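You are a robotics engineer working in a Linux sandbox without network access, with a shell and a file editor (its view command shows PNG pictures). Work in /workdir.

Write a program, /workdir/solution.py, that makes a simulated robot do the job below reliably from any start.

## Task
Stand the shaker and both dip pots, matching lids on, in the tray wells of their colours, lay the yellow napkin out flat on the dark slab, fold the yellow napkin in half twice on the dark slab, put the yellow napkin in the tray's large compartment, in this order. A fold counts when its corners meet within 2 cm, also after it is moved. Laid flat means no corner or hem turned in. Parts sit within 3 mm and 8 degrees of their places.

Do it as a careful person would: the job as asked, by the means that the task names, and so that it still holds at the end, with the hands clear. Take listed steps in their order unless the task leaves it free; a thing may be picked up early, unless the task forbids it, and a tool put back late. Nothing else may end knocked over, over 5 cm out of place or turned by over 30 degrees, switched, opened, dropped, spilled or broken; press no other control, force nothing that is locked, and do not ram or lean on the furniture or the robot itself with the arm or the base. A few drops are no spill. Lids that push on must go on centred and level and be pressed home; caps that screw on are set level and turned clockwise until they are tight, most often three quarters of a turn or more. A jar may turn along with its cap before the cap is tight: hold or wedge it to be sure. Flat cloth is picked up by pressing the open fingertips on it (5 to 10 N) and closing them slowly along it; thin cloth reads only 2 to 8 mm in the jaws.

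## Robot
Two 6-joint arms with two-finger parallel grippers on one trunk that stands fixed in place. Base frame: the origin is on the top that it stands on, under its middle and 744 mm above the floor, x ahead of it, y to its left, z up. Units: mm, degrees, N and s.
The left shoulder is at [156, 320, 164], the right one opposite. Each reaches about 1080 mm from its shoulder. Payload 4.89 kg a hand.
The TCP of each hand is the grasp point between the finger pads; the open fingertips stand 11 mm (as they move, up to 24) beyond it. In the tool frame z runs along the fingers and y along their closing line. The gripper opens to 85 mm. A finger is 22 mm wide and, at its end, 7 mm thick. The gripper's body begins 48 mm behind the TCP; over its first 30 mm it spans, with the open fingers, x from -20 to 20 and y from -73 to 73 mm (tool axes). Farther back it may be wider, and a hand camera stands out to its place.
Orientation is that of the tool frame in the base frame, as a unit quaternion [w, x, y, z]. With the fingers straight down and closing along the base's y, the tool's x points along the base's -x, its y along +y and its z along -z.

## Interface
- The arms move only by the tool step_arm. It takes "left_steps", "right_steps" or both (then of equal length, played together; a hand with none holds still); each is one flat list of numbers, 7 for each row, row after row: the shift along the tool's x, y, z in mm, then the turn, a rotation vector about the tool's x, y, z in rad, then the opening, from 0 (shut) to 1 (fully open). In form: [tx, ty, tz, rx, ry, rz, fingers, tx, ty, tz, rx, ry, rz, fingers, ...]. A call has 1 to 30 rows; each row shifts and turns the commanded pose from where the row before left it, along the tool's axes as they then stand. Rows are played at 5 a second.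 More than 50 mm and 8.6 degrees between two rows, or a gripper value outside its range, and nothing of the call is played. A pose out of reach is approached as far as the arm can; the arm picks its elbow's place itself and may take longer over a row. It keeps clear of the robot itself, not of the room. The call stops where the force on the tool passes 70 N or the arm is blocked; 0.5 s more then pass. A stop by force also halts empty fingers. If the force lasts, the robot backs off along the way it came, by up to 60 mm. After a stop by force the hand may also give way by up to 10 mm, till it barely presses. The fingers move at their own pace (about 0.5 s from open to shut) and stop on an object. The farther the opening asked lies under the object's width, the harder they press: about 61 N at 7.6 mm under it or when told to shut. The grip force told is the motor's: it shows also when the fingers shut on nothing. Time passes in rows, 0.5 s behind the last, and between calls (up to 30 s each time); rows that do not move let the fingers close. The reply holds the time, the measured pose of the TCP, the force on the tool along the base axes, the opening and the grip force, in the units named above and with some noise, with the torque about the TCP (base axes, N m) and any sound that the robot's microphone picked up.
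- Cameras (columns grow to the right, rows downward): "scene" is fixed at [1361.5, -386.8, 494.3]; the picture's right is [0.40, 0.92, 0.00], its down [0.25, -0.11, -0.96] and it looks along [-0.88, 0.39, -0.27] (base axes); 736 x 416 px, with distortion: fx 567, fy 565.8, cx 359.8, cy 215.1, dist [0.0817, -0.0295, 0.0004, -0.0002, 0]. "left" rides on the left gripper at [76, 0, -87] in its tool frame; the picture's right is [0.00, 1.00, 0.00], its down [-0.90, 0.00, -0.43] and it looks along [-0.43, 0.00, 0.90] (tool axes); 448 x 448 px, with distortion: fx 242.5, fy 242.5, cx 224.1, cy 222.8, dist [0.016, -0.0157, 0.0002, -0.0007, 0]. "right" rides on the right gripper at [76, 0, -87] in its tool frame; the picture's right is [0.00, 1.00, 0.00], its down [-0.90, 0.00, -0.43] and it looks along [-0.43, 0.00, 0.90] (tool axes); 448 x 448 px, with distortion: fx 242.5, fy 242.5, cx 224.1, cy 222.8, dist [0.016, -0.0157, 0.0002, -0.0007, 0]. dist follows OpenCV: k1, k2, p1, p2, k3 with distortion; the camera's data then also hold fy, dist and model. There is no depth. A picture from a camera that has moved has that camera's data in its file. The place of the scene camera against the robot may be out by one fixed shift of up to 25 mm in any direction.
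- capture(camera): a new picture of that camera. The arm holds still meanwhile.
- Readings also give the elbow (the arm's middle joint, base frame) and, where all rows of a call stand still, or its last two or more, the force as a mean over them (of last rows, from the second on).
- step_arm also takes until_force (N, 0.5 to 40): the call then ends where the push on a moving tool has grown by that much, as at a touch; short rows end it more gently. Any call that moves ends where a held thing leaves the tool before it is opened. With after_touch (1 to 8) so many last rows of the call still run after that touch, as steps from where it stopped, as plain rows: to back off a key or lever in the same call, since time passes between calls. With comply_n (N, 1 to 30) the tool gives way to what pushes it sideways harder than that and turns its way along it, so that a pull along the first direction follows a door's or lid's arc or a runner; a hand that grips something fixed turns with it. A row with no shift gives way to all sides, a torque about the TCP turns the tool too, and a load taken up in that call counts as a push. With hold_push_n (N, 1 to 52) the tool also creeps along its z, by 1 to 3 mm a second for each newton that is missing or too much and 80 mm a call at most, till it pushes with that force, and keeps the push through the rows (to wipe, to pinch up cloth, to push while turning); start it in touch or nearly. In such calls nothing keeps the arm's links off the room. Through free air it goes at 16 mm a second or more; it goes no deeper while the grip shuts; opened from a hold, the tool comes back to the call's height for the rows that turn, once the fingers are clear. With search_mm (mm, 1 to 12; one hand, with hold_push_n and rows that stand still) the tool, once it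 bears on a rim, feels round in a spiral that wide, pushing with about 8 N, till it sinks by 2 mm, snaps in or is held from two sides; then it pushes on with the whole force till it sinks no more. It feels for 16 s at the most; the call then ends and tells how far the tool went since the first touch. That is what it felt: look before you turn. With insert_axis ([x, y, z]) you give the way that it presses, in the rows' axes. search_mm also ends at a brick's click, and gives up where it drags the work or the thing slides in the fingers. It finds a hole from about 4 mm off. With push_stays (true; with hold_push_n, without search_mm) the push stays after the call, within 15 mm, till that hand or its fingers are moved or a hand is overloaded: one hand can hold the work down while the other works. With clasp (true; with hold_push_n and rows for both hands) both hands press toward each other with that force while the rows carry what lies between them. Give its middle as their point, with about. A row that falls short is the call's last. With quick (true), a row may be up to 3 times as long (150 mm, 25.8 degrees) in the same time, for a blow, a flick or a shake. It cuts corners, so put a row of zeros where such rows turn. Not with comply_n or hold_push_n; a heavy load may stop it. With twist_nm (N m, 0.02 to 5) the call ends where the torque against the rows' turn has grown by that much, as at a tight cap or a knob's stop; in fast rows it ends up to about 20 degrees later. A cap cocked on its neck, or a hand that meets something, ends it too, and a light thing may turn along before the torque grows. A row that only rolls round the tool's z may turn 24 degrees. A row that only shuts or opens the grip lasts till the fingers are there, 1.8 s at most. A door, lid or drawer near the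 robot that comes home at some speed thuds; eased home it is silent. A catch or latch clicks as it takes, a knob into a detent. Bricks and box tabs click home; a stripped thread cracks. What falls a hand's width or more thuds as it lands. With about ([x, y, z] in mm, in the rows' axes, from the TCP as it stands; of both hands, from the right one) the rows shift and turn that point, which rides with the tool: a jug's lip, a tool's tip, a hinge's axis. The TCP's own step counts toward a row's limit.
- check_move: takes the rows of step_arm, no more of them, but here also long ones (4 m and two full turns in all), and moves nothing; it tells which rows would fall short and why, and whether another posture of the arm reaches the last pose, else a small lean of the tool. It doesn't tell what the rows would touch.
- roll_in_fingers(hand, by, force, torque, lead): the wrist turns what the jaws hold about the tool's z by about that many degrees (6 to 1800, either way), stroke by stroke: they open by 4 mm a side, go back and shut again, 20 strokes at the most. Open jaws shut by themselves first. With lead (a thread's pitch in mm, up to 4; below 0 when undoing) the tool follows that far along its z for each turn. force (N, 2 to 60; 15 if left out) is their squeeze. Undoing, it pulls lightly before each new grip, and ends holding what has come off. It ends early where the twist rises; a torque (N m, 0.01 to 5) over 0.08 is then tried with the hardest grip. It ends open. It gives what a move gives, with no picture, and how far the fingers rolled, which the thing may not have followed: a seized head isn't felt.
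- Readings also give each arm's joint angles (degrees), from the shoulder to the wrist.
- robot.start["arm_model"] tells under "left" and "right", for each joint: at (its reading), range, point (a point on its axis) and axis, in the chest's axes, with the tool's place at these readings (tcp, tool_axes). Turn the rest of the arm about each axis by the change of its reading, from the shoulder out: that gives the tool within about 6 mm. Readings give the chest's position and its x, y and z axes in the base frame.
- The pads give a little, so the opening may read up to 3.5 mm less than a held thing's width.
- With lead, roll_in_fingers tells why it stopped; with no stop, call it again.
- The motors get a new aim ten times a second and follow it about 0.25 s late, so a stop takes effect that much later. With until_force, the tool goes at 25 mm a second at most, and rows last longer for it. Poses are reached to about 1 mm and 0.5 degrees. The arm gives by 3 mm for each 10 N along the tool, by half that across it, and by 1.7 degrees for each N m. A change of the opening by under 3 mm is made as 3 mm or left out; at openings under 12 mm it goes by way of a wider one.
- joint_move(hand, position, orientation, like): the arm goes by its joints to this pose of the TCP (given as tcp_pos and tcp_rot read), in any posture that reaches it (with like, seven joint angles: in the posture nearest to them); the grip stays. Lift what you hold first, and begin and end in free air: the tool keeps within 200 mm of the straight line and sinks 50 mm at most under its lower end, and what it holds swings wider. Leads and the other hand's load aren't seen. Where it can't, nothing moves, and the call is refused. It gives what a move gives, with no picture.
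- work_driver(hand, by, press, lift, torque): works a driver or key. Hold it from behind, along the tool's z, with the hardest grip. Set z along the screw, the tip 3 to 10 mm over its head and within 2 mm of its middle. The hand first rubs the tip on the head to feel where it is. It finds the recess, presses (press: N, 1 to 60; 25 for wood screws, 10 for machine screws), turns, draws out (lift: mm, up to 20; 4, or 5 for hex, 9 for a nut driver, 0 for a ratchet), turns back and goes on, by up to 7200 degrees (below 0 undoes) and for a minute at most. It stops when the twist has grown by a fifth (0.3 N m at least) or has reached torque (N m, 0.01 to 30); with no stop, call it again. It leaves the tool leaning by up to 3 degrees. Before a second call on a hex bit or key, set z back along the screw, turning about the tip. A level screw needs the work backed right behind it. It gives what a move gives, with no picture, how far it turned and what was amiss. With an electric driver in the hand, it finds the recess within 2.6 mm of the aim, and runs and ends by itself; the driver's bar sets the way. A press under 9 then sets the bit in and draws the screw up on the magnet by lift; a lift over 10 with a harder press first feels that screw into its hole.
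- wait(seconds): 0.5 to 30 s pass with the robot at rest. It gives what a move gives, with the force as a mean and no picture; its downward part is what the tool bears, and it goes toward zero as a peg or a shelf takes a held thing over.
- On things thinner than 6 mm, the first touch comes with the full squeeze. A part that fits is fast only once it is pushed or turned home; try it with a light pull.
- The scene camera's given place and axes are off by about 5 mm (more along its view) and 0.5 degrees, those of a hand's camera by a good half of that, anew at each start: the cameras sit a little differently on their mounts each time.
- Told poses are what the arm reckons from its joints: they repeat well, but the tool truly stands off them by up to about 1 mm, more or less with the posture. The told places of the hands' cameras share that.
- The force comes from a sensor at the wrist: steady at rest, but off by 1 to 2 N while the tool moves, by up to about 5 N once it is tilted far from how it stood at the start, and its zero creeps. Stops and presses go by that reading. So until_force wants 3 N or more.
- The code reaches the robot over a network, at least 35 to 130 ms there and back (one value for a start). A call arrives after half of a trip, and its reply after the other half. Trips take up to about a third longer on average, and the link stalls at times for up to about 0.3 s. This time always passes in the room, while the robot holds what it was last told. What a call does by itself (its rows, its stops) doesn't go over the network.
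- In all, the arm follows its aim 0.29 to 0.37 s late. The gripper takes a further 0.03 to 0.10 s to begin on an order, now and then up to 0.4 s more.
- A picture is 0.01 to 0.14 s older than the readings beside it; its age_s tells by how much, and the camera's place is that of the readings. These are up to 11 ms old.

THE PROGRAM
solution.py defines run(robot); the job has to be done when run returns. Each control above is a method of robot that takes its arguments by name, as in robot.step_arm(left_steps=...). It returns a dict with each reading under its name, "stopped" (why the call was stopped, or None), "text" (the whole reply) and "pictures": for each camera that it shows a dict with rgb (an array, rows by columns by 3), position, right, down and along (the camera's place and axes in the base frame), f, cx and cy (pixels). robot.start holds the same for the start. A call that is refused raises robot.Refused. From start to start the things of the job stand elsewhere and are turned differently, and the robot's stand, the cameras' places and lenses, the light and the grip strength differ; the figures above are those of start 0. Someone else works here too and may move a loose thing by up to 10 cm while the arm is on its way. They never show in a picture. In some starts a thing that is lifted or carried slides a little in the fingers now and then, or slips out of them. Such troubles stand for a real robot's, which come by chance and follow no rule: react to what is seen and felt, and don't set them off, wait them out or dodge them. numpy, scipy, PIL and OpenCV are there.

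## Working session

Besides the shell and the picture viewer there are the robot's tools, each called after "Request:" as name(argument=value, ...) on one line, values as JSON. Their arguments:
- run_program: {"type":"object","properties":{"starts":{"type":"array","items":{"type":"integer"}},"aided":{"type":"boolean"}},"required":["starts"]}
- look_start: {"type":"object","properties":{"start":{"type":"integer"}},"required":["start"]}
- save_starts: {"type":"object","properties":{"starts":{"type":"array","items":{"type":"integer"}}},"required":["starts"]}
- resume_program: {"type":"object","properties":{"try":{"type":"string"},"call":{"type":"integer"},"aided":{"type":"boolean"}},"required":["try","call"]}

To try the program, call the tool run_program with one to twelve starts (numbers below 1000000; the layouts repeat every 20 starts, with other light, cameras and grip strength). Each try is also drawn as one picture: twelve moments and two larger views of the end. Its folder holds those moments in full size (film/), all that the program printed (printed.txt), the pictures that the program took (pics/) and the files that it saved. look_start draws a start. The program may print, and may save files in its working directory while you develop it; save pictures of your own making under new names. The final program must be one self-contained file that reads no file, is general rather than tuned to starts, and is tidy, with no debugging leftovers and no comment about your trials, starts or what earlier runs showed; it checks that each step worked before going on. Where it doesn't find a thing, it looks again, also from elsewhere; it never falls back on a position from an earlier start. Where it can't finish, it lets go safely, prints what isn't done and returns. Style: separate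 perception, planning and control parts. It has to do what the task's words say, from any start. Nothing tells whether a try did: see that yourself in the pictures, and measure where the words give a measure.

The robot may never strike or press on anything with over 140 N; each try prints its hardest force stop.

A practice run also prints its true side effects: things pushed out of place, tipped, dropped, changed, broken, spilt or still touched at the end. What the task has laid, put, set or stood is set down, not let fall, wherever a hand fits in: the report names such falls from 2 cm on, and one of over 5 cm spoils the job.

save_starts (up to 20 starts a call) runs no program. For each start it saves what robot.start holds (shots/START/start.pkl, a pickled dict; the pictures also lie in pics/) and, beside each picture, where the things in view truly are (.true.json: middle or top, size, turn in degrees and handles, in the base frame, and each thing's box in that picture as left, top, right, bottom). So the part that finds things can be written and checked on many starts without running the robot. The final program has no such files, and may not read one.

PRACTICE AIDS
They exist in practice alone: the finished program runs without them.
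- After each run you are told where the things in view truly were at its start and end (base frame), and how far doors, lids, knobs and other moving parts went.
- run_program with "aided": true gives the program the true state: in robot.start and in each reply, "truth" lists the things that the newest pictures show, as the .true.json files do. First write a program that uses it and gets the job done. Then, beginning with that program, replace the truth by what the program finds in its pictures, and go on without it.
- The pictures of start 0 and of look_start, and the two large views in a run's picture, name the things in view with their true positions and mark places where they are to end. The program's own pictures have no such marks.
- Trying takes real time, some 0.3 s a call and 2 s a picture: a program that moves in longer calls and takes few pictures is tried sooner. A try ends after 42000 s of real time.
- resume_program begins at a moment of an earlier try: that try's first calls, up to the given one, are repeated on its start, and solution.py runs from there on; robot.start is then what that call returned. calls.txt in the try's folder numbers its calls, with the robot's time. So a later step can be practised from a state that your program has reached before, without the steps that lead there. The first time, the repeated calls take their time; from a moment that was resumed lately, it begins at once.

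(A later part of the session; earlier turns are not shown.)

View /tmp/m1.png

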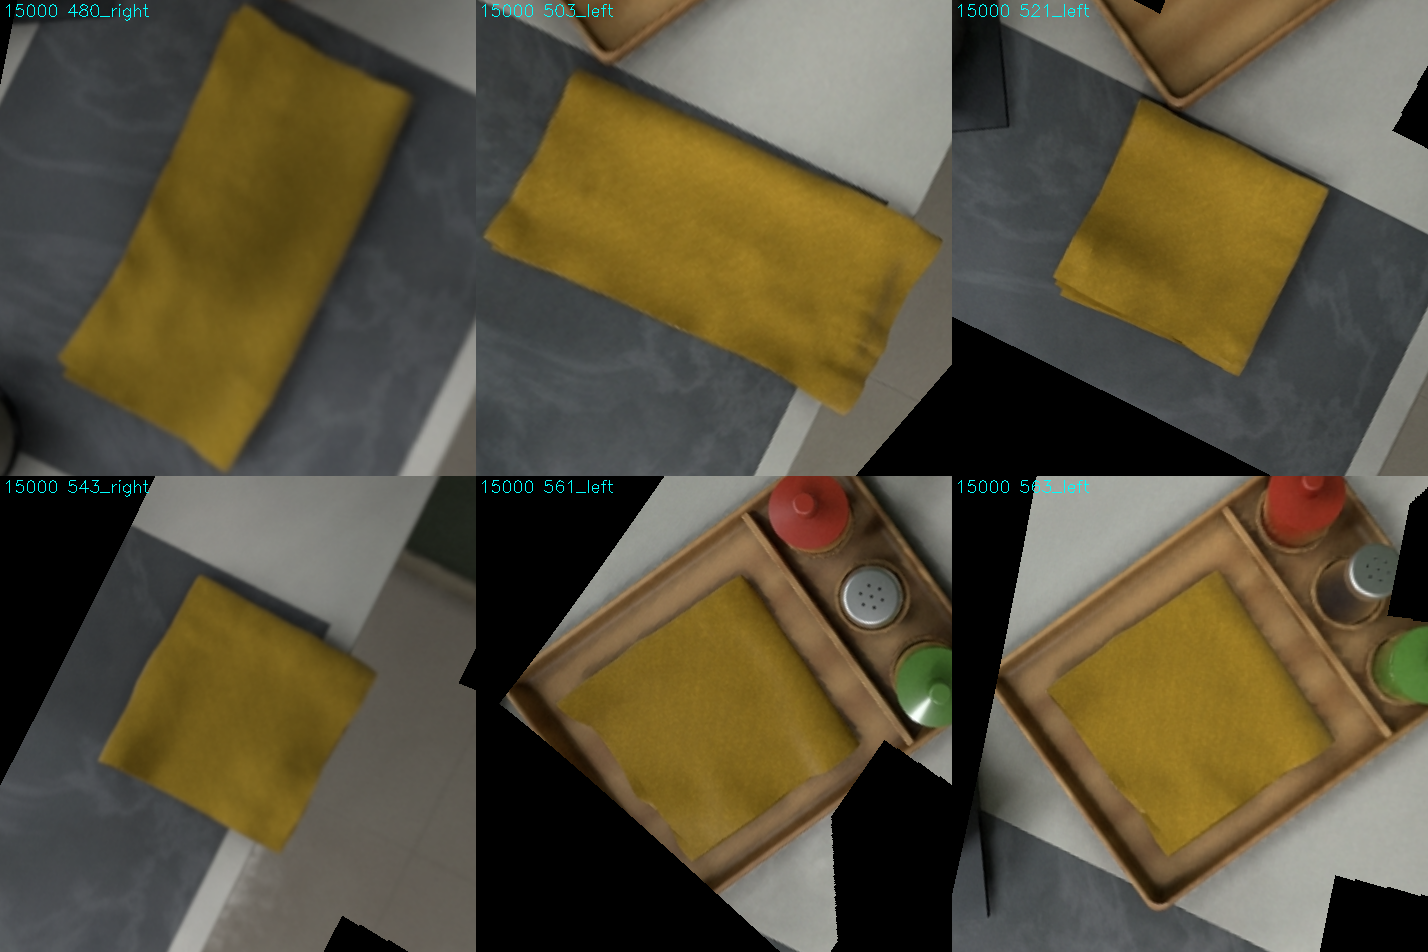

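View /tmp/m.png

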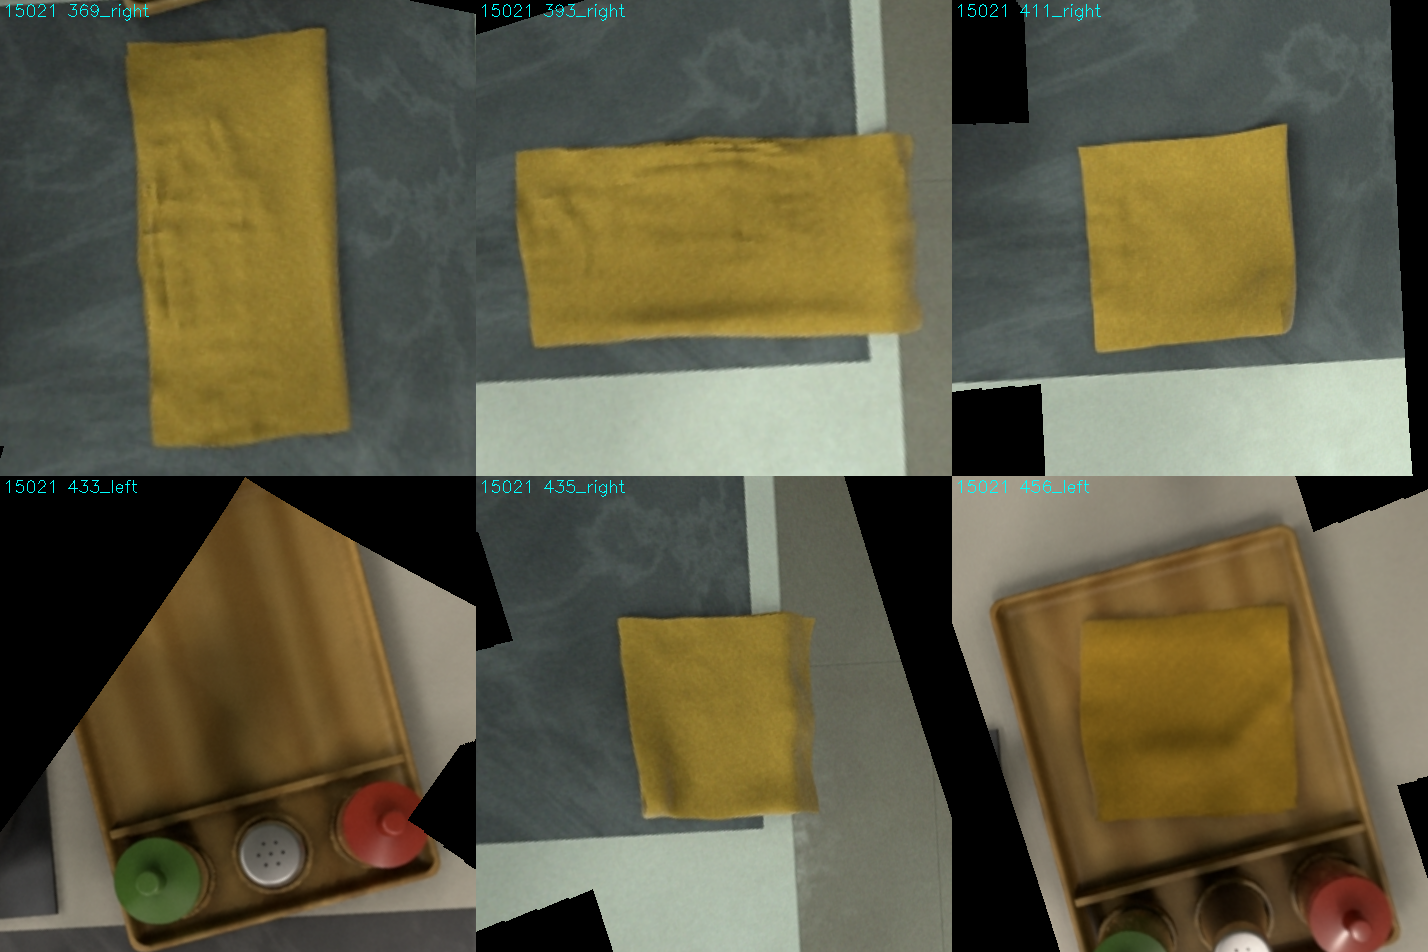

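```bash
cd /workdir && cat src/45_drape.py
```

```text
# ======================================================================================
# Planning: cloth
# ======================================================================================

# Two hands stand `half` to either side of the middle; 0 means one hand. The fingers close along the forward
# heading, `yaw`. The middle is where they meet; open, they stand `ahead` of it. `hang` is the length of cloth
# that hangs under them once it is lifted. A hand with a forward `lean` scoops the cloth up at the table's edge;
# one without comes down on it from above. As it lifts, the hand leans to the left by `roll`.
Grasp = namedtuple("Grasp", "middle yaw half opening hang ahead lean roll", defaults=(0, 0, 0))
Lay = namedtuple("Lay", "end yaw centre cost")  # where the grasp's middle and the cloth's end up; 0 is the best cost
Hold = namedtuple("Hold", "side turn tilt")  # one hand's side (1 is left), and its orientation against the heading


class Sheet(namedtuple("Sheet", "centre yaw length width folds crease skew", defaults=(0, 0, 0))):
    """The cloth as a rectangle.

    `yaw` points to the side that is to be scooped up next. The last crease lies on that side's left (1) or right (-1).
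    The loose corners of the far side lie by `skew` farther to the left.
    """

    @classmethod
    def of(cls, napkin, yaw, side, folds=0, crease=0):
        """The sheet between a napkin's tips, square to the line that halves its right and its left side.

        The near tips may droop, so their places go partly by the cloth's known `side`.
        """
        axis, (far, near) = napkin.ends(yaw)
        near[:, 0] += 0.55 * (side / max(folds, 1) - (near - far)[:, 0])
        right, left = (far + near) / 2
        yaw = axis + bearing(left - right) - 90
        far, near = np.array([far, near]) @ turn(UP, yaw - axis)[:2, :2]
        centre = (far + near)[:, 0].mean() / 2 * heading(yaw) + near[:, 1].mean() * heading(yaw + 90)
        skew = (far - near)[:, 1] @ (0.5 + 0.4 * np.array([crease, -crease]))
        return cls(centre, yaw, (near - far)[:, 0].mean(), np.ptp(near[:, 1]), folds, crease, skew)

    @property
    def overhang(self):
        """How far the near side is to stick out over the table's edge; the fewer its layers, the sooner it droops."""
        return 28.0 if self.folds else 24.0

    def place(self, back, left):
        """The place so far behind the near side's middle, and to its left."""
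        return self.centre + (self.length / 2 - back) * heading(self.yaw) + left * heading(self.yaw + 90)


class Move(namedtuple("Move", "grasp lay leans holds worth", defaults=(None, -np.inf))):
    """One move of the cloth. Its stances are rows of x, y, z, yaw, half, forward lean, opening (0 while holding) and roll."""

    LEANS = ((0, 35), (0, 20), (0, 0))  # the choice of forward leans at the two ends of the laying, the best first
    AWAY = 22, 26  # the step forward and up after letting go
    PACE, SLACK = 12, 1.5  # the step of a row while it is laid, and how far each hand has come in by then
    low, release = 8, 30  # the height and the opening at which the fingers let go

    def over_grasp(self, ahead, up, opening=0.0, lean=0.0, spread=0.0, roll=0.0):
        middle, yaw, half = self.grasp[:3]
        yaw -= np.sign(self.grasp.lean) * roll
        return [*middle + at_height(ahead * heading(yaw), up), yaw, half and half + spread, lean, opening, roll]

    def over_end(self, ahead, up, opening=0.0, lean=0.0):
        yaw, half = self.grasp.yaw + wrap(self.lay.yaw - self.grasp.yaw), max(self.grasp.half - self.SLACK, 0)
        return [*self.lay.end + at_height(ahead * heading(yaw), up), yaw, half, lean, opening, self.grasp.roll]

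    def beyond_brink(self, out, up, opening):
        """The stance with the lower fingertip so far out from the table's edge."""
        lean = self.grasp.lean
        return self.over_grasp(np.sign(lean) * (out - opening / 2 * heading(lean)[0]), up, opening, lean)

    def reaching(self):
        opening, ahead, lean = self.grasp.opening, self.grasp.ahead, self.grasp.lean
        hover = self.over_grasp(ahead + lean / 2, TRAVEL_HEIGHT + 20, opening, spread=15)
        if lean:
            under = 17 - opening * abs(heading(lean)[1])
            return [hover, *(self.beyond_brink(*place, opening) for place in ((50, 30), (45, under), (8, under)))]
        return [hover, self.over_grasp(ahead, 45, opening), self.over_grasp(ahead, 5, opening)]

    def taking(self):
        if self.grasp.lean:
            return [self.beyond_brink(8, 2, self.grasp.opening), self.beyond_brink(2, 4, 9)]
        return [self.over_grasp(0, 5, spread=-1.5), self.over_grasp(0, 25, spread=-1.5)]

    def leaving(self):
        (ahead, up), lean = self.AWAY, self.leans[1]
        return [self.over_end(0, self.low, self.release, lean), self.over_end(ahead, self.low + up, self.release, lean)]

    def patting(self):
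        return []

    def rising(self):
        lean = min(self.leans[1], 0)
        return [self.over_end(20 + 2 * lean, TRAVEL_HEIGHT + 20, self.release, lean)]

    def stances(self):
        begin, end, way = self.phases()
        return np.array([*begin, *way[1:-1], *end])

    def phases(self):
        """The stances of the move's beginning, of its end, and of the way from one to the other."""
        yield [*self.reaching(), *self.taking()]
        yield [*self.laying(), *self.leaving(), *self.patting(), *self.rising()]
        yield [self.taking()[-1], *self.carrying(), self.laying()[0]]

    def cloth_room(self, site):
        return np.inf

    @staticmethod
    def poses(stances, hold):
        """A hand's poses at stances, whose heights are those of the lowest corner of a fingertip."""
        stances = np.asarray(stances)
        rots = Rotation.from_euler("ZYX", stances[:, [3, 5, 7]] * [1, 1, -1], degrees=True).as_matrix() @ tool_rot(hold.turn, hold.tilt)
        aside = hold.side * stances[:, 4] - 8 * np.sign(hold.turn * hold.tilt)
        raised = 11 * abs(rots[:, 2, 0]) + (7 + stances[:, 6] / 2) * abs(rots[:, 2, 1])
        tips = stances[:, :3] + np.c_[(aside * heading(stances[:, 3] + 90)).T, raised]
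        return Pose(tips - tip_reach(stances[:, 6:7]) * rots[..., 2], rots)

    def stations(self, stances):
        """Stances as stations for `Arms.glide`."""
        ways = [map(Pose, *self.poses(stances, hold)) for hold in self.holds.values()]
        return [{hand: (pose, stance[6]) if stance[6] else pose for hand, pose in zip(self.holds, poses)}
                for stance, *poses in zip(stances, *ways)]


class Drape(Move):
    """The cloth is lifted till it hangs, and laid down again in a forward sweep.

    It is lifted by LIFT before it travels, and arrives with its end CRUISE above the table. That end brushes the
    table for the length BRUSH while the hands sink by DIP, and is drawn on by DRAG while the rest is laid.
    """

    LIFT, CRUISE, BRUSH, DIP, DRAG = 180, 40, 110, 24, 25

    def carrying(self):
        hang, inward = self.grasp.hang, -np.sign(self.grasp.ahead + self.grasp.lean)
        lifted = self.over_grasp(inward * min(self.LIFT, hang) / 2, self.LIFT, spread=-1.5, roll=self.grasp.roll)
        return np.linspace(lifted, self.laying()[0] + (self.CRUISE - 20) * np.eye(8)[2], 9)

    def laying(self):
        hang, (early, late) = self.grasp.hang, self.leans
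        run = hang - self.DIP + self.DRAG + self.BRUSH
        return [self.over_end(-run - 10, hang + 20, lean=early), self.over_end(-run, hang + 2, lean=early),
                *np.linspace(self.over_end(self.BRUSH - run, hang - self.DIP, lean=early), self.over_end(-25, 23, lean=late), 3),
                self.over_end(0, self.low, lean=late)]

    def cloth_room(self, site):
        """The room that the hanging cloth leaves to things on its way. From a rolled hand it hangs with a tip down."""
        things = joined(TRUNK, site.obstacles(), None if isinstance(self, Stow) else site.tray_rims())
        stances = np.array([*self.carrying()[2:], *self.laying()])
        width = max(self.grasp.half + 22, 85) * np.c_[heading(stances[:, 3] + 90).T, np.zeros(len(stances))]
        strips = []
        for share in np.linspace(-1, 1, 9):
            tops, hang = stances[:, :3] + share * width, self.grasp.hang - 1.8 * abs(share * self.grasp.roll)
            strips.append((tops, tops - np.minimum(tops[:, 2:] - self.lay.end[2], hang) * UP, 6))
        return gap(capsules(strips), things).min()


class Spread(Drape):
    LIFT, CRUISE, BRUSH, DIP, DRAG = 80, 60, 60, 30, 0
    LEANS, AWAY, PACE = ((0, -25), (0, 0), (20, 0), (-20, -20)), (30, 2), 20


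class Flatten(Spread):
    LEANS, AWAY = ((0, 30), (0, 15), (0, 0), (-20, -10)), (36, 8)


class Trail(Spread):
    LIFT, CRUISE, DRAG = 400, 90, 50


class Stow(Drape):
    LIFT, CRUISE, BRUSH, DIP, DRAG = 230, 100, 80, 24, 12
    LEANS, AWAY = ((0, 20), (20, 20), (0, 0), (0, 35)), (30, 22)
    PEEL = 0.95  # how far the hand moves over the cloth for each mm that it rises
    low = 12

    def carrying(self):
        """It is peeled off the table, so that the raised part stands upright and can't sag to either side of the hand."""
        inward = -np.sign(self.grasp.lean) * self.PEEL
        return [*(self.over_grasp(inward * up, up, roll=self.grasp.roll) for up in (25, self.grasp.hang)), *super().carrying()]

    def patting(self):
        """The way down onto the loose corners, and back."""
        corners = self._replace(lay=self.lay._replace(end=self.lay.end + 30 * unit(self.lay.end - self.lay.centre)))
        return [corners.over_end(-4, up, 14) for up in (35, 5, 25)]


class TightStow(Stow):
    BRUSH, DIP, DRAG = 50, 24, 10


class Turnover(Move):
    """One end of the cloth is turned over onto the other, like a page."""

    LEANS, AWAY, SLACK = ((0, 40), (0, 25), (0, 10), (-10, 0), (-20, -10), (-30, -25)), (36, 8), 0
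    RISE, ROUNDNESS = 0.82, 1.45  # the arc's height, as a share of the page's length; 1 is a triangle and 2 an ellipse

    @property
    def low(self):
        """Steep fingers stay higher, or they would drag the layers under them along as they leave."""
        return 13 - 0.12 * abs(self.leans[1])

    @property
    def release(self):
        """Steep fingers open less, or the hem could fall over backward between them."""
        return 14 + 0.4 * max(self.leans[1], 0)

    @property
    def short(self):
        """How far before the end the fingers let go; the steeper they are, the farther on the hem falls from them."""
        return 4.5 - 0.23 * self.leans[1]

    def over_end(self, ahead, up, opening=0.0, lean=0.0):
        return super().over_end(ahead - self.short, up, opening, lean)

    def carrying(self):
        angles = np.linspace(0, 180, 13)[1:-1]
        back, up = heading(angles) / np.linalg.norm(heading(angles), self.ROUNDNESS, axis=0)
        start, end = np.array([self.over_grasp(0, 8), self.over_end(0, self.low)])
        arc = (start + end + back[:, None] * (start - end)) / 2
        arc[:, 2] += self.RISE * self.grasp.hang * up
        arc[:, 5] = np.interp(angles, (0, 60, 120, 180), (self.grasp.lean, self.leans[0], *self.leans))
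        return arc

    def laying(self):
        return [self.over_end(0, self.low, lean=self.leans[1])]

    def patting(self):
        """The way down onto the hem, which the fingers have bent up, and back."""
        return [self.over_end(self.short + 10, up, 14, min(self.leans[1], 0)) for up in (35, 5, 25)]


class ThickTurnover(Turnover):
    """Two layers bend less sharply under the fingers, so these stay higher, or the page would shove the rest along."""

    @property
    def low(self):
        return 21 - 0.3 * max(self.leans[1], 0)

    @property
    def short(self):
        return 6.5 - 0.48 * self.leans[1]


class Slide(Move):
    """The fingertips rest on the cloth and draw it over the table."""

    LEANS, PACE = ((0, 0),), 6

    def taking(self):
        return self.reaching()[-1:]

    def carrying(self):
        start, end = np.array(self.taking() + self.laying())
        swing, way = end[3] - start[3], np.linspace(start, end, 7)
        for stance, share in zip(way, np.linspace(0, 1, 7)):
            chord = share * np.sinc(share * swing / 360) / np.sinc(swing / 360) * (end - start)[:3]
            stance[:3] = start[:3] + turn(UP, (share - 1) * swing / 2) @ chord
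        return way

    def laying(self):
        return [self.over_end(0, 5, self.grasp.opening)]

    def leaving(self):
        return []

    def rising(self):
        return [self.over_end(0, up, self.grasp.opening) for up in (15, 45, TRAVEL_HEIGHT + 20)]


class ClothPlanner:
    """Chooses where the napkin is gripped and laid, and with which hands in which postures."""

    ENOUGH = 16.0
    HEM_DEPTH, TIP_OPENING = 36.5, 38.0
    SCOOP_LEANS = (55, 40, 30)
    LONE_INSET, LONE_COST = 74.0, 35.0
    HEM_INSET, FOLD_INSETS, TIP_INSET = 22.0, (20.0, 14.0), 60.0
    CORNER_HOLDS = (30, 30, 0), (20, 32, 5), (10, 46, 25), (0, 54, 40)  # the hand's roll, its inset from the corners, the cost

    def __init__(self, planner):
        self.planner, self.site = planner, planner.site

    def trailing(self, napkin, side, way):
        """The move that pinches up the top layer near the tip that lies some way, so that the napkin falls open."""
        ways = {way: 0.1 * abs(wrap(way - 90)) for way in range(0, 360, 45)}
        hang = np.sqrt(2) * side - self.TIP_INSET
        for place, yaw in napkin.tips(way, self.TIP_INSET):
            grasps = [Grasp(self.site.ground(place), yaw + off, 0, self.TIP_OPENING, hang) for off in (0, 180)]
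            trail = self._choose(Trail, grasps, self._lays(side, 0, side / 2, ways, self._near(45)))
            if trail:
                return trail
        return None

    def spreading(self, napkin, side):
        """The move that pinches the napkin up along a stretch of hem that ends in a corner.

        It is laid down so that the other hem from that corner faces the table's front edge.
        """
        edges = [edge for edge in napkin.edges(50) if 0.4 * side < span(edge.start, edge.end) < 1.08 * side and edge.square.any()]
        for edge in sorted(edges, key=lambda edge: -span(edge.start, edge.end) - 200 * edge.square.sum()):
            along = unit(edge.end - edge.start)
            insets = [np.interp(span(edge.start, edge.end), (200, 280), (32 if square else 13, 48)) for square in edge.square]
            ends = edge.start + insets[0] * along, edge.end - insets[1] * along
            grasp = self._edge_grasp(np.mean(ends, axis=0), bearing(along) - 90, span(*ends) / 2, self.HEM_DEPTH, side)
            ways = {way + off: 0.25 * abs(off) for way in np.array([90, -90])[edge.square] for off in range(-40, 41, 10)}
            spread = self._choose(Spread, [grasp], self._lays(side, side / 2, side / 2 - self.HEM_DEPTH, ways, self._near(45)))
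            if spread:
                return spread
        return None

    def flattening(self, sheet):
        """The move that scoops the napkin up by both corners of a hem and lays it out, if it can with the same face up."""
        middle, side = self._on_brink(sheet.centre, sheet.yaw), sheet.length
        ways = {way + off: 0.3 * abs(off) + 0.05 * abs(way - 180) for way in (0, 90, 180, 270) for off in (0, 5, -5)}
        lays = self._lays(side, side, side / 2 - sheet.overhang, ways, self._near(12))
        return first(self._choose(Flatten, self._scoops(middle, face, sheet.width / 2 - self.HEM_INSET, side - sheet.overhang), lays)
                     for face in (1, -1))

    def folding(self, sheet):
        """The move that turns the side that sticks out over onto the opposite one. At a pinch, one hand folds it again."""
        ahead, options = at_height(heading(sheet.yaw), 0), []
        best = sheet.width / 2 - self.FOLD_INSETS[sheet.folds]
        narrower, lone = (best - 25, 0, 25), (0, sheet.crease * (self.LONE_INSET - sheet.width / 2), self.LONE_COST)
        for half, aside, cost in (best, 0, 0), lone if sheet.folds else narrower:
            hinge = self.site.ground(sheet.place(sheet.length / 2, aside))
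            middle, centre = self._on_brink(hinge, sheet.yaw), self.site.ground(sheet.place(0.75 * sheet.length, 0))
            end = 2 * hinge - middle + sheet.skew / (1 + sheet.folds) * np.cross(UP, ahead)
            options += [(grasp, Lay(end, 2 * sheet.yaw - grasp.yaw, centre, cost))
                        for grasp in self._scoops(middle, -1, half, span(middle, hinge))]
        return self._choose_among(ThickTurnover if sheet.folds else Turnover, options)

    def best_swing(self, sheet):
        """To which side, left (1) or right (-1), a flat sheet's first crease is best swung for the second fold."""
        sheet = self._at_brink(sheet, (sheet.centre - self.site.slab.centre[:2]) @ heading(self.site.slab.yaw + 90))

        def worth(side):
            halved = Sheet(sheet.place(0.75 * sheet.length, 0), sheet.yaw - 90 * side, sheet.width, 0.51 * sheet.length, 1, side)
            slide = self.sliding([halved], self.folding)
            return slide.worth if slide else -np.inf

        return max((1, -1), key=worth)

    def stowing(self, sheet):
        """The move that takes the folded napkin by its four hems and lays it in the tray.

        It is held close to the loose corners, so that these can't shift, and the hand rolls as the rest swings down.
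        """
        (centre, yaw, _), options = self.site.tray.compartment, []
        for face, (roll, inset, cost) in itertools.product((1, -1), self.CORNER_HOLDS):
            aside, side = sheet.width / 2 - inset, face * sheet.crease
            middle = self._on_brink(sheet.place(0, -sheet.crease * aside), sheet.yaw)
            hang = heading(1.5 * roll) @ [sheet.length - sheet.overhang, sheet.width - inset]
            end = [sheet.length / 2 - sheet.overhang - roll / 6, side * (roll / 5 - aside), 0]
            grasps = [grasp._replace(roll=side * roll) for grasp in self._scoops(middle, face, 0, hang)]
            lays = [Lay(centre + turn(UP, way + off) @ end, way + off - side * roll, centre, cost + 30 - 30 * face + abs(off))
                    for way in yaw + np.arange(0, 360, 90) + side * roll / 7 for off in (0, 8, -8)]
            options += itertools.product(grasps, lays)
        return first(self._choose_among(kind, options) for kind in (Stow, TightStow))

    def part_at_brink(self, napkin, side):
        """The sheet behind the stretch of cloth that lies across the table's front edge; its width may be 0."""
        yaw = self.site.slab.yaw
        place = self._on_brink(napkin.centre, yaw)[:2] + 3 * heading(yaw)
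        right, left = napkin.chord(place, heading(yaw + 90))
        return Sheet(place + (left + right) / 2 * heading(yaw + 90), yaw, side, left - right)

    def sticks_out(self, sheet):
        """Whether a sheet's side sticks out over the table's front edge as far as a scoop needs."""
        slab = self.site.slab
        ends = np.array([sheet.place(sheet.overhang, share * sheet.width) for share in (-0.4, 0.4)])
        return abs((ends - slab.centre[:2]) @ heading(slab.yaw) - self.site.brink).max() < 13

    def sliding(self, sheets, then):
        """The move that slides the cloth till the side of one of some sheets sticks out, by preference that of the first.

        `then` plans the move to follow, which should have some reach to spare.
        """
        return first(self._choose_among(Slide, [(grasp, lay._replace(cost=lay.cost + 14 * rank)) for rank, sheet in enumerate(sheets)
                                                for grasp, lay in self._slides(sheet, then, spare)])
                     for spare in (14, 0))

    def drawing(self, napkin, goal):
        """The move by which one hand draws the napkin, as it lies, till its middle is on a place."""
        way = goal[:2] - napkin.centre
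        place = self.site.ground(napkin.centre + max(napkin.chord(napkin.centre, unit(way))[1] - 55, 0) * unit(way))
        grasp = Grasp(place, bearing(way) + 90, 0, 64, 0)
        return self._choose(Slide, [grasp], [Lay(place + at_height(way, 0), grasp.yaw, self.site.ground(goal), 0)])

    def _slides(self, sheet, then, spare):
        """The (grasp, lay) pairs that bring a sheet to the table's edge. While it turns, it should trail behind its crease."""
        slab, grasp, ample = self.site.slab, self._press(sheet), sheet._replace(length=sheet.length + spare)
        swing = wrap(slab.yaw - sheet.yaw)
        offset = turn(UP, swing) @ at_height(grasp.middle[:2] - sheet.centre, 0)
        drawn = (grasp.middle - offset - slab.centre) @ slab.axes()[:, 1] + sheet.crease * sheet.length * abs(swing) / 180
        for aside in (-140, -100, -75, -50, -25, 0, 25, 50, 75, 100, 140):
            goal, on_slab = self._at_brink(sheet, drawn + aside), abs(drawn + aside) + sheet.width / 2 < slab.half
            following = abs(swing) < 135 and on_slab and then(self._at_brink(ample, drawn + aside))
            if following and then(goal):
                centre, pushed = at_height(goal.centre, self.site.level), max(-sheet.crease * aside, 0)
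                yield grasp, Lay(centre + offset, grasp.yaw + swing, centre, 0.15 * abs(aside) + 0.3 * pushed - following.worth)

    def _press(self, sheet):
        """Where fingertips rest to slide a sheet: behind its hem, or on its crease, where the layers can't shift."""
        back, crease = sheet.overhang + 22, sheet.crease * (sheet.width / 2 - 8 - 6 * sheet.folds)
        place, yaw, half, opening = ((sheet.place(back, 0), 0, sheet.width / 2 - 30, 10),
                                     (sheet.place(sheet.length / 2, crease), 90 * sheet.crease, sheet.length / 2 - back, 10),
                                     (sheet.place(back + 26, crease), 0, 0, 64))[sheet.folds]
        return Grasp(self.site.ground(place), sheet.yaw + yaw, half, opening, 0)

    def _at_brink(self, sheet, left):
        """A sheet as it lies with its side sticking out, so far to the left of the slab's middle."""
        slab = self.site.slab
        centre = slab.centre + slab.axes() @ [self.site.brink + sheet.overhang - sheet.length / 2, left, 0]
        return sheet._replace(centre=centre[:2], yaw=slab.yaw)

    def _scoops(self, middle, face, half, hang):
        """Grasps at the table's front edge, heading outward (face 1) or inward (-1)."""
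        return [Grasp(middle, self.site.slab.yaw + 90 - 90 * face, half, FULL_OPENING, hang, lean=face * lean) for lean in self.SCOOP_LEANS]

    def _on_brink(self, place, yaw):
        """Where the line from a place along a heading crosses the table's front edge."""
        slab = self.site.slab
        way = (self.site.brink - (place[:2] - slab.centre[:2]) @ heading(slab.yaw)) / heading(yaw - slab.yaw)[0]
        return at_height(place[:2] + way * heading(yaw), self.site.level)

    def _edge_grasp(self, place, yaw, half, depth, length):
        """One finger pins the cloth at a depth from its edge, and the other pushes the edge up to it."""
        opening = depth + 8
        return Grasp(self.site.ground(place - depth * heading(yaw)), yaw, half, opening, length - depth, ahead=opening / 2)

    @staticmethod
    def _near(best):
        """Places round one that lies so far ahead of the slab's middle, with their costs."""
        return {(best + ahead, left): 0.12 * np.hypot(ahead, left) for ahead in (0, 12, 24) for left in (0, 28, -28, 40, -40)}

    def _lays(self, depth, width, lead, ways, places):
        """Lays that leave a cloth of this size on the slab, its middle `lead` behind the hands.

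        `ways` and `places` hold headings and places in the slab's frame, with their costs.
        """
        slab, lays = self.site.slab, []
        corners = np.array(list(itertools.product((-depth / 2, depth / 2), (-width / 2, width / 2), [0])))
        for way, place in itertools.product(ways, places):
            centre, axes = slab.centre + slab.axes() @ at_height(place, 0), turn(UP, slab.yaw + way)
            if slab.beyond(centre + corners @ axes.T).max() < -4:
                lays.append(Lay(centre + lead * axes[:, 0], slab.yaw + way, centre, ways[way] + places[place]))
        return lays

    def _choose(self, kind, grasps, lays):
        return self._choose_among(kind, itertools.product(grasps, lays))

    def _choose_among(self, kind, options):
        """The best move of a kind with one of some (grasp, lay) pairs; None if there is none."""
        moves = [(lay.cost + 0.04 * abs(wrap(lay.yaw - grasp.yaw)) + 6 * rank - 1.5 * abs(grasp.lean), kind(grasp, lay, leans))
                 for (grasp, lay), (rank, leans) in itertools.product(options, enumerate(kind.LEANS))]
        best, most = None, -np.inf
        for cost, move in sorted(moves, key=lambda option: option[0]):
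            if most > self.ENOUGH - cost - 6:
                break
            for hands in (HANDS, HANDS[::-1]) if move.grasp.half else zip(HANDS):
                worths = np.inf
                for phase in move.phases():
                    worths = np.minimum(worths, self._worths(hands, tuple(map(tuple, np.round(phase, 1)))) - cost)
                    if worths.max() <= most:
                        break
                if worths.max() > most and move.cloth_room(self.site) > 0:
                    choice, most = np.unravel_index(worths.argmax(), worths.shape), worths.max()
                    best = move._replace(holds={hand: self._holds(hands, hand)[index] for hand, index in zip(hands, choice)}, worth=most)
        return best

    @staticmethod
    def _holds(hands, hand):
        """The holds that one of some hands, listed from left to right, can choose from."""
        return [Hold(len(hands) - 1 - 2 * hands.index(hand), *way) for way in itertools.product((90, -90), (0, 15, -15, 30, -30))]

    @functools.lru_cache(maxsize=9999)
    def _worths(self, hands, stances):
        """How well hands get through stances, with an axis for each hand's holds; minus infinity where they don't."""
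        openings, rooms, links, costs = np.array(stances)[:, 6], [], [], []
        for hand in hands:
            holds = self._holds(hands, hand)
            postures = arm_joints(hand, stack([Move.poses(stances, hold) for hold in holds]))
            room = self.planner.room(hand, postures, openings, things=joined(self.site.obstacles(), self.site.tray_rims())).min(-1)
            room[(abs(np.diff(postures, axis=1)) > 100).any((1, 2))] = 0
            if len(hands) == 1 and room.max() > 1:
                room[room > 1] = np.minimum(room[room > 1], self.planner.room_from_resting(hand, postures[room > 1]))
            rooms.append(room)
            links.append([arm_shape(hand, row, openings)[1] if free > 1 else None for row, free in zip(postures, room)])
            costs.append([(hold.tilt / 10) ** 2 for hold in holds])
        room = functools.reduce(np.minimum.outer, rooms)
        for a, b in np.argwhere(room > 1) if len(hands) == 2 else ():
            room[a, b] = min(room[a, b], mutual_room(links[0][a], links[1][b]).min(), stand_room(links[1][b], links[0][a]).min())
        return np.where(room > 1, np.minimum(room, self.ENOUGH), -np.inf) - functools.reduce(np.add.outer, np.array(costs))
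```

```bash
cd /workdir && cat src/52_draping.py src/70_folding.py src/90_run.py
```

```text
class Draping:
    """Plays the moves of the cloth."""

    SLIDING_PRESSES, PRESSES = {1: 9.0, 2: 6.0}, (6.0, 8.0, 10.0)
    GENTLE_OPENING, LEAST_WIDTH, LEAST_SQUEEZE = 2.0, 1.0, 4.0

    def __init__(self, arms):
        self.arms = arms

    def run(self, move, done):
        """Plays a whole move, and calls `done` with it once the cloth lies. Returns whether the fingers got hold of it."""
        arms, reach = self.arms, move.stations(move.reaching())
        hover, *later = move.stations(move.stances())
        arms.travel({hand: pose for hand, (pose, _) in hover.items()}, later)
        arms.move(*reach, step=25)
        held = (self.slide if isinstance(move, Slide) else self.carry)(move)
        if held:
            done(move)
            self.leave(move)
        else:
            self.follow(reach[::-1], 20)
        arms.grip({hand: FULL_OPENING for hand in move.holds})
        return held

    def carry(self, move):
        """Takes the cloth up, lets it come to rest and lays it on its place."""
        if not (self.scoop if move.grasp.lean else self.take)(move):
            return False
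        way, laying = move.stations(move.carrying()), move.stations(move.laying())
        if isinstance(move, Drape):
            self.follow(way, 30)
            self.secure(move.holds)
            way = laying[:1] * 4
        self.follow(way + laying, move.PACE)
        return True

    def slide(self, move):
        arms, way, press = self.arms, move.stations(move.carrying()), self.SLIDING_PRESSES[len(move.holds)]
        arms.press(move.holds, press)
        rises = {hand: (arms.aim[hand].pos[2] - pose.pos[2]) * UP for hand, (pose, _) in way[0].items()}
        self.follow([{hand: shifted(station[hand][0], rises[hand]) for hand in rises} for station in way], move.PACE, hold_push_n=press)
        return True

    def leave(self, move):
        """Lets go of the cloth, pats it down where it was held and lifts the hands."""
        if move.leaving():
            opened, aside = move.stations(move.leaving())
            self.arms.glide(opened, opened, opened)
            self.follow([aside], 10)
        if move.patting():
            self.follow(move.stations(move.patting()), 6, gradual=True)
        self.follow(move.stations(move.rising()), 25, gradual=True)

    def scoop(self, move):
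        """Closes the fingers round the cloth that sticks out over the table's edge. Returns whether all hold."""
        risen, closing = move.stations(move.taking())
        try:
            self.follow([risen], 5, until_force=10)
        except Trouble:
            self.arms.planner.site.brink += 3  # a finger has met the table from below
            return False
        self.follow([closing], 5, gradual=True)
        self.arms.grip({hand: 0 for hand in move.holds})
        return not self.empty(move)

    def empty(self, move):
        return [hand for hand in move.holds if self.arms.width(hand) < self.LEAST_WIDTH]

    def take(self, drape):
        """Pinches the cloth and raises it a little; a hand that comes up empty tries again. Returns whether all hold."""
        arms, empty = self.arms, list(drape.holds)
        *_, ready, low, raised = drape.stations(drape.reaching() + drape.taking())
        for press in self.PRESSES:
            self.pinch(drape.grasp, empty, press)
            if not isinstance(drape, Trail):
                arms.grip({hand: 0 for hand in empty})
            self.follow([raised], 12)
            self.secure(drape.holds)
            empty = self.empty(drape)
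            if not empty:
                return True
            arms.grip({hand: drape.grasp.opening for hand in empty})
            arms.glide({**low, **{hand: ready[hand] for hand in empty}}, step=10)
        arms.grip({hand: drape.grasp.opening for hand in drape.holds})
        return False

    def pinch(self, grasp, hands, press):
        """Presses the open fingertips on the cloth and closes them slowly along it, no harder than it takes."""
        arms = self.arms
        arms.press(hands, press)
        self.close(grasp, hands, self.GENTLE_OPENING)
        arms.glide({hand: shifted(arms.aim[hand], (2 + arms.GIVE * press) * UP) for hand in hands})
        self.secure(hands)

    def close(self, grasp, hands, goal):
        """Closes the fingers step by step, with their tips on one level."""
        arms, start = self.arms, self.arms.opening[hands[0]]

        def closing(aim, opening):
            slide = at_height(grasp.ahead * (opening - start) / grasp.opening * heading(grasp.yaw), 0.7 * (opening < 9))
            return shifted(aim, slide - (tip_reach(opening) - tip_reach(start)) * aim.rot[:, 2]), opening

        openings = np.linspace(start, goal, int((start - goal) / 7) + 2)[1:]
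        self.check(arms.play({hand: [closing(arms.aim[hand], opening) for opening in openings] for hand in hands}))

    def secure(self, hands):
        """Shuts those hands fully that don't feel the cloth."""
        loose = {hand: 0 for hand in hands if self.arms.squeeze(hand) < self.LEAST_SQUEEZE}
        if loose:
            self.arms.grip(loose)

    def follow(self, stations, step, **how):
        """Goes through stations, and goes on if a hand falters or the cloth leaves it; any other stop is trouble."""
        for tries_left in (4, 3, 2, 1, 0):
            stopped = self.arms.glide(*stations, step=step, **how)
            if not (stopped == Arms.FELL_SHORT and tries_left or self.check(stopped)):
                return
            distances = [sum(np.linalg.norm(pose_of(to).pos - self.arms.aim[hand].pos) for hand, to in station.items())
                         for station in stations]
            stations = stations[-max(np.argmin(distances[::-1]), 1):]

    @staticmethod
    def check(stopped):
        """Returns whether a call ended because cloth left a hand; any other stop is trouble."""
        if stopped and "left the tool" not in stopped:
            raise Trouble("a move with the napkin " + stopped)
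        return bool(stopped)


# ======================================================================================
# The job: the napkin
# ======================================================================================

class Folding:
    """Lays the napkin out flat, folds it twice and puts it into the tray."""

    CRUMPLED, FLAT, HALVED, QUARTERED, STOWED = range(5)
    STEPS = ("napkin laid out flat", "napkin folded once", "napkin folded twice", "napkin in the tray")
    MOVES, WAYS = 40, 5
    CREEP = 3.5  # the first page creeps out at the end that is turned next, so it is laid this far toward the other end

    def __init__(self, eyes):
        self.eyes, self.arms, self.site = eyes, eyes.arms, eyes.site
        self.draping = Draping(eyes.arms)
        self.stage, self.missed, self.dropped = self.CRUMPLED, False, False
        self.side, self.areas = 1.54 * self.site.slab.half, [0.0]  # the areas that it had before it was spread each time
        self.place, self.reach = self.site.slab.centre, 225
        self.creases, self.swing, self.tip, self.flattenings = [], 1, 0.0, 0

    def run(self):
        """Returns the steps that are not done."""
        for moves_left in range(self.MOVES, -1, -1):
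            try:
                napkin = self.inspect()
                if self.stage == self.STOWED or not moves_left:
                    break
                self.advance(napkin)
            except Trouble as trouble:
                print("Trouble: %s." % trouble)
                self.arms.let_go()
                self.arms.planner.unreached.clear()
        return self.STEPS[self.stage:]

    def inspect(self):
        """Sees how far the napkin has got. A step back is believed only after a second look."""
        if self.stage == self.QUARTERED:
            self.eyes.check_tray()
        for wider in (1.0, 1.2):
            napkin = self.eyes.see_napkin(self.place, wider * self.reach)
            if self.judge(napkin) >= self.stage:
                break
        if self.judge(napkin) > self.stage == self.CRUMPLED:
            self.side = 1.016 * np.sqrt(napkin.area)
        self.stage = self.judge(napkin)
        self.creases = [*self.creases, self.site.slab.yaw][:np.clip(self.stage - self.FLAT, 0, 2)]
        return napkin

    def judge(self, napkin):
        _, _, *sides = napkin.box(0)
        short, long = np.sort(sides) / self.side
        neat = napkin.area > 0.885 * np.prod(sides) and short > 0.46
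        if short > 0.9 and (neat if self.stage >= self.FLAT else self.laid_out(napkin)):
            return self.FLAT
        if self.stage >= self.FLAT and neat and short < 0.55 and long > 0.92:
            return self.HALVED
        still_folded = self.stage >= self.QUARTERED and not self.dropped and napkin.area > 0.18 * self.side ** 2
        if self.stage >= self.HALVED and (neat or still_folded) and long < 0.57:
            return self.STOWED if self.site.tray.compartment.beyond(napkin.outline).max() < 4 else self.QUARTERED
        return self.CRUMPLED

    def laid_out(self, napkin):
        """Whether the napkin lies flat on the slab. The more often it has been laid out, the wider the limits."""
        on_slab = self.site.slab.beyond(napkin.outline).max() < 14 * np.clip(self.flattenings, 1, 3)
        return on_slab and napkin.is_flat(max(self.flattenings / 3, 1))

    def sheets(self, napkin):
        """The napkin's rectangle, for each side by which it can be scooped up next."""
        if self.stage == self.FLAT:
            sheet = Sheet.of(napkin, self.site.slab.yaw, self.side)
            return [sheet._replace(skew=sheet.skew + self.swing * self.CREEP)]
        if self.stage == self.HALVED:
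            return [Sheet.of(napkin, self.creases[0] - 90 * crease, self.side, 1, crease) for crease in (self.swing, -self.swing)]
        return [Sheet.of(napkin, self.creases[0] + 180, self.side, 2, np.sign(wrap(self.creases[0] - self.creases[1])))]

    def moves(self, napkin):
        """The moves that would bring the napkin on, the best first; None for each that can't be made."""
        planner, slab, compartment = ClothPlanner(self.eyes.planner), self.site.slab, self.site.tray.compartment
        outside = planner.part_at_brink(napkin, self.side)
        if self.stage == self.CRUMPLED:
            if len(self.areas) > 3 and napkin.area < min(1.04 * self.areas[-3], 0.85 * self.side ** 2):
                yield planner.trailing(napkin, self.side, self.tip)
            step, sheets = planner.flattening, [Sheet(*hem) for hem in napkin.hems(slab.yaw, self.side)]
            ready = [outside] if outside.width > 0.75 * self.side else []
        else:
            step, sheets = planner.stowing if self.stage == self.QUARTERED else planner.folding, self.sheets(napkin)
            ready = filter(planner.sticks_out, sheets)
        if not self.missed:
            yield from map(step, ready)
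        if outside.width > 0.4 * self.side:
            yield planner.drawing(napkin, napkin.centre - 55 * heading(slab.yaw))
        if self.stage == self.QUARTERED and compartment.beyond(napkin.centre) < 0:
            yield planner.drawing(napkin, compartment.centre)
        else:
            yield planner.sliding(sheets, step)
        if self.stage == self.CRUMPLED and napkin.area > min(1.04 * max(self.areas), 0.7 * self.side ** 2):
            yield planner.spreading(napkin, self.side)
            if span(napkin.centre, slab.centre) > 45:
                yield planner.drawing(napkin, slab.centre)
        yield planner.trailing(napkin, self.side, self.tip)

    def advance(self, napkin):
        """Makes the next move, by the first way that the arms can go."""
        if self.stage == self.FLAT:
            self.swing = ClothPlanner(self.eyes.planner).best_swing(*self.sheets(napkin))
        for _ in range(self.WAYS):
            move = first(self.moves(napkin))
            if move is None:
                break
            try:
                self.missed = not self.draping.run(move, self.note)
            except NoWay:
                continue
            if isinstance(move, Trail):
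                self.areas, self.tip = [0.0], self.tip + 90 * self.missed
            elif isinstance(move, Spread):
                self.areas.append(napkin.area)
            return
        raise Trouble("the arms don't reach it")

    def note(self, move):
        """Keeps track of where the napkin lies after a move, which ways its creases face, and where its loosest tip is."""
        self.place = move.lay.centre
        if isinstance(move, Slide):
            self.creases = [crease + wrap(move.lay.yaw - move.grasp.yaw) for crease in self.creases]
        elif isinstance(move, Turnover):
            self.creases = [*self.creases, self.site.slab.yaw]
        elif isinstance(move, Stow):
            self.creases = [move.lay.yaw + move.grasp.roll + np.sign(move.grasp.lean) * (crease - self.site.slab.yaw)
                            for crease in self.creases]
            self.dropped = bool(self.draping.empty(move))
        else:
            self.creases = []
            self.flattenings += isinstance(move, Flatten)
        self.tip = bearing(-heading(self.creases).sum(-1)) if self.creases else move.lay.yaw + 180
        self.reach = (225, 200, 140)[len(self.creases)]


# ======================================================================================
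# The job
# ======================================================================================

def get_bearings(eyes):
    """Returns whether the table has been found and measured."""
    for _ in range(3):
        try:
            eyes.find_bearings()
            return True
        except Trouble as trouble:
            print("Trouble: %s." % trouble)
            eyes.arms.let_go()
    return False


def run(robot):
    """Does the job's steps in their order, as far as they work out, and prints those that aren't done."""
    eyes = Eyes(Arms(robot, Planner(Site())))
    setting = Setting(eyes)
    unfolded = Folding(eyes).run() if get_bearings(eyes) and setting.run() else Folding.STEPS
    undone = [*("%s %s in its place" % key for key in setting.undone()), *unfolded]
    print("Not done: %s." % "; ".join(undone) if undone else "Done.")
```

```bash
cd /workdir && tail -75 runs/054_start15000/calls.txt | cut -c1-170; echo; tail -28 runs/054_start15021/calls.txt | cut -c1-170
```

```text
433 1033.2 s wait
434 1034.1 s step_arm
435 1035.2 s wait
436 1036.0 s step_arm
437 1037.0 s wait
438 1037.9 s step_arm
439 1039.0 s wait
440 1039.8 s step_arm
441 1040.8 s wait
442 1047.5 s step_arm
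443 1054.2 s step_arm
444 1055.0 s step_arm
445 1057.1 s step_arm
446 1058.7 s step_arm
447 1062.0 s step_arm
448 1064.1 s step_arm
449 1064.2 s capture
450 1067.2 s step_arm
451 1070.3 s step_arm
452 1070.3 s check_move
453 1073.8 s step_arm
454 1076.9 s step_arm
455 1078.9 s step_arm
456 1080.2 s step_arm
457 1086.8 s step_arm
458 1088.7 s step_arm
459 1089.9 s step_arm
460 1091.4 s step_arm
461 1094.8 s step_arm
462 1096.5 s step_arm
463 1098.0 s step_arm
464 1101.7 s step_arm
465 1104.9 s step_arm
466 1105.0 s capture
467 1110.2 s step_arm
468 1110.3 s check_move
469 1112.3 s step_arm
470 1113.4 s wait
471 1114.2 s step_arm
472 1115.3 s wait
473 1116.1 s step_arm
474 1117.2 s wait
475 1118.0 s step_arm
476 1119.1 s wait
477 1119.9 s step_arm
478 1121.0 s wait
479 1121.8 s step_arm
480 1122.8 s wait
481 1128.5 s step_arm
482 1130.5 s step_arm
483 1131.8 s step_arm
484 1134.7 s step_arm
485 1134.8 s capture
486 1137.6 s step_arm
487 1137.6 s capture
488 1140.9 s step_arm
489 1144.5 s step_arm
490 1144.5 s check_move
491 1148.0 s step_arm
492 1150.8 s step_arm
493 1152.8 s step_arm
494 1158.7 s step_arm
495 1165.5 s step_arm
496 1169.0 s step_arm
497 1175.7 s step_arm
498 1178.8 s step_arm
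499 1180.0 s step_arm
500 1181.5 s step_arm
501 1184.7 s step_arm
502 1186.4 s step_arm
503 1188.0 s step_arm
504 1190.3 s step_arm
505 1190.3 s capture
506 1192.4 s step_arm
507 1192.4 s capture

378 848.2 s step_arm
379 849.1 s step_arm
380 851.4 s step_arm
381 852.7 s step_arm
382 855.9 s step_arm
383 856.0 s capture
384 859.1 s step_arm
385 859.2 s capture
386 862.8 s step_arm
387 867.5 s step_arm
388 867.6 s check_move
389 871.1 s step_arm
390 874.2 s step_arm
391 876.3 s step_arm
392 878.2 s step_arm
393 885.0 s step_arm
394 890.2 s step_arm
395 896.9 s step_arm
396 900.0 s step_arm
397 901.3 s step_arm
398 902.8 s step_arm
399 905.9 s step_arm
400 907.6 s step_arm
401 909.1 s step_arm
402 911.1 s step_arm
403 911.2 s capture
404 913.9 s step_arm
405 914.0 s capture
```

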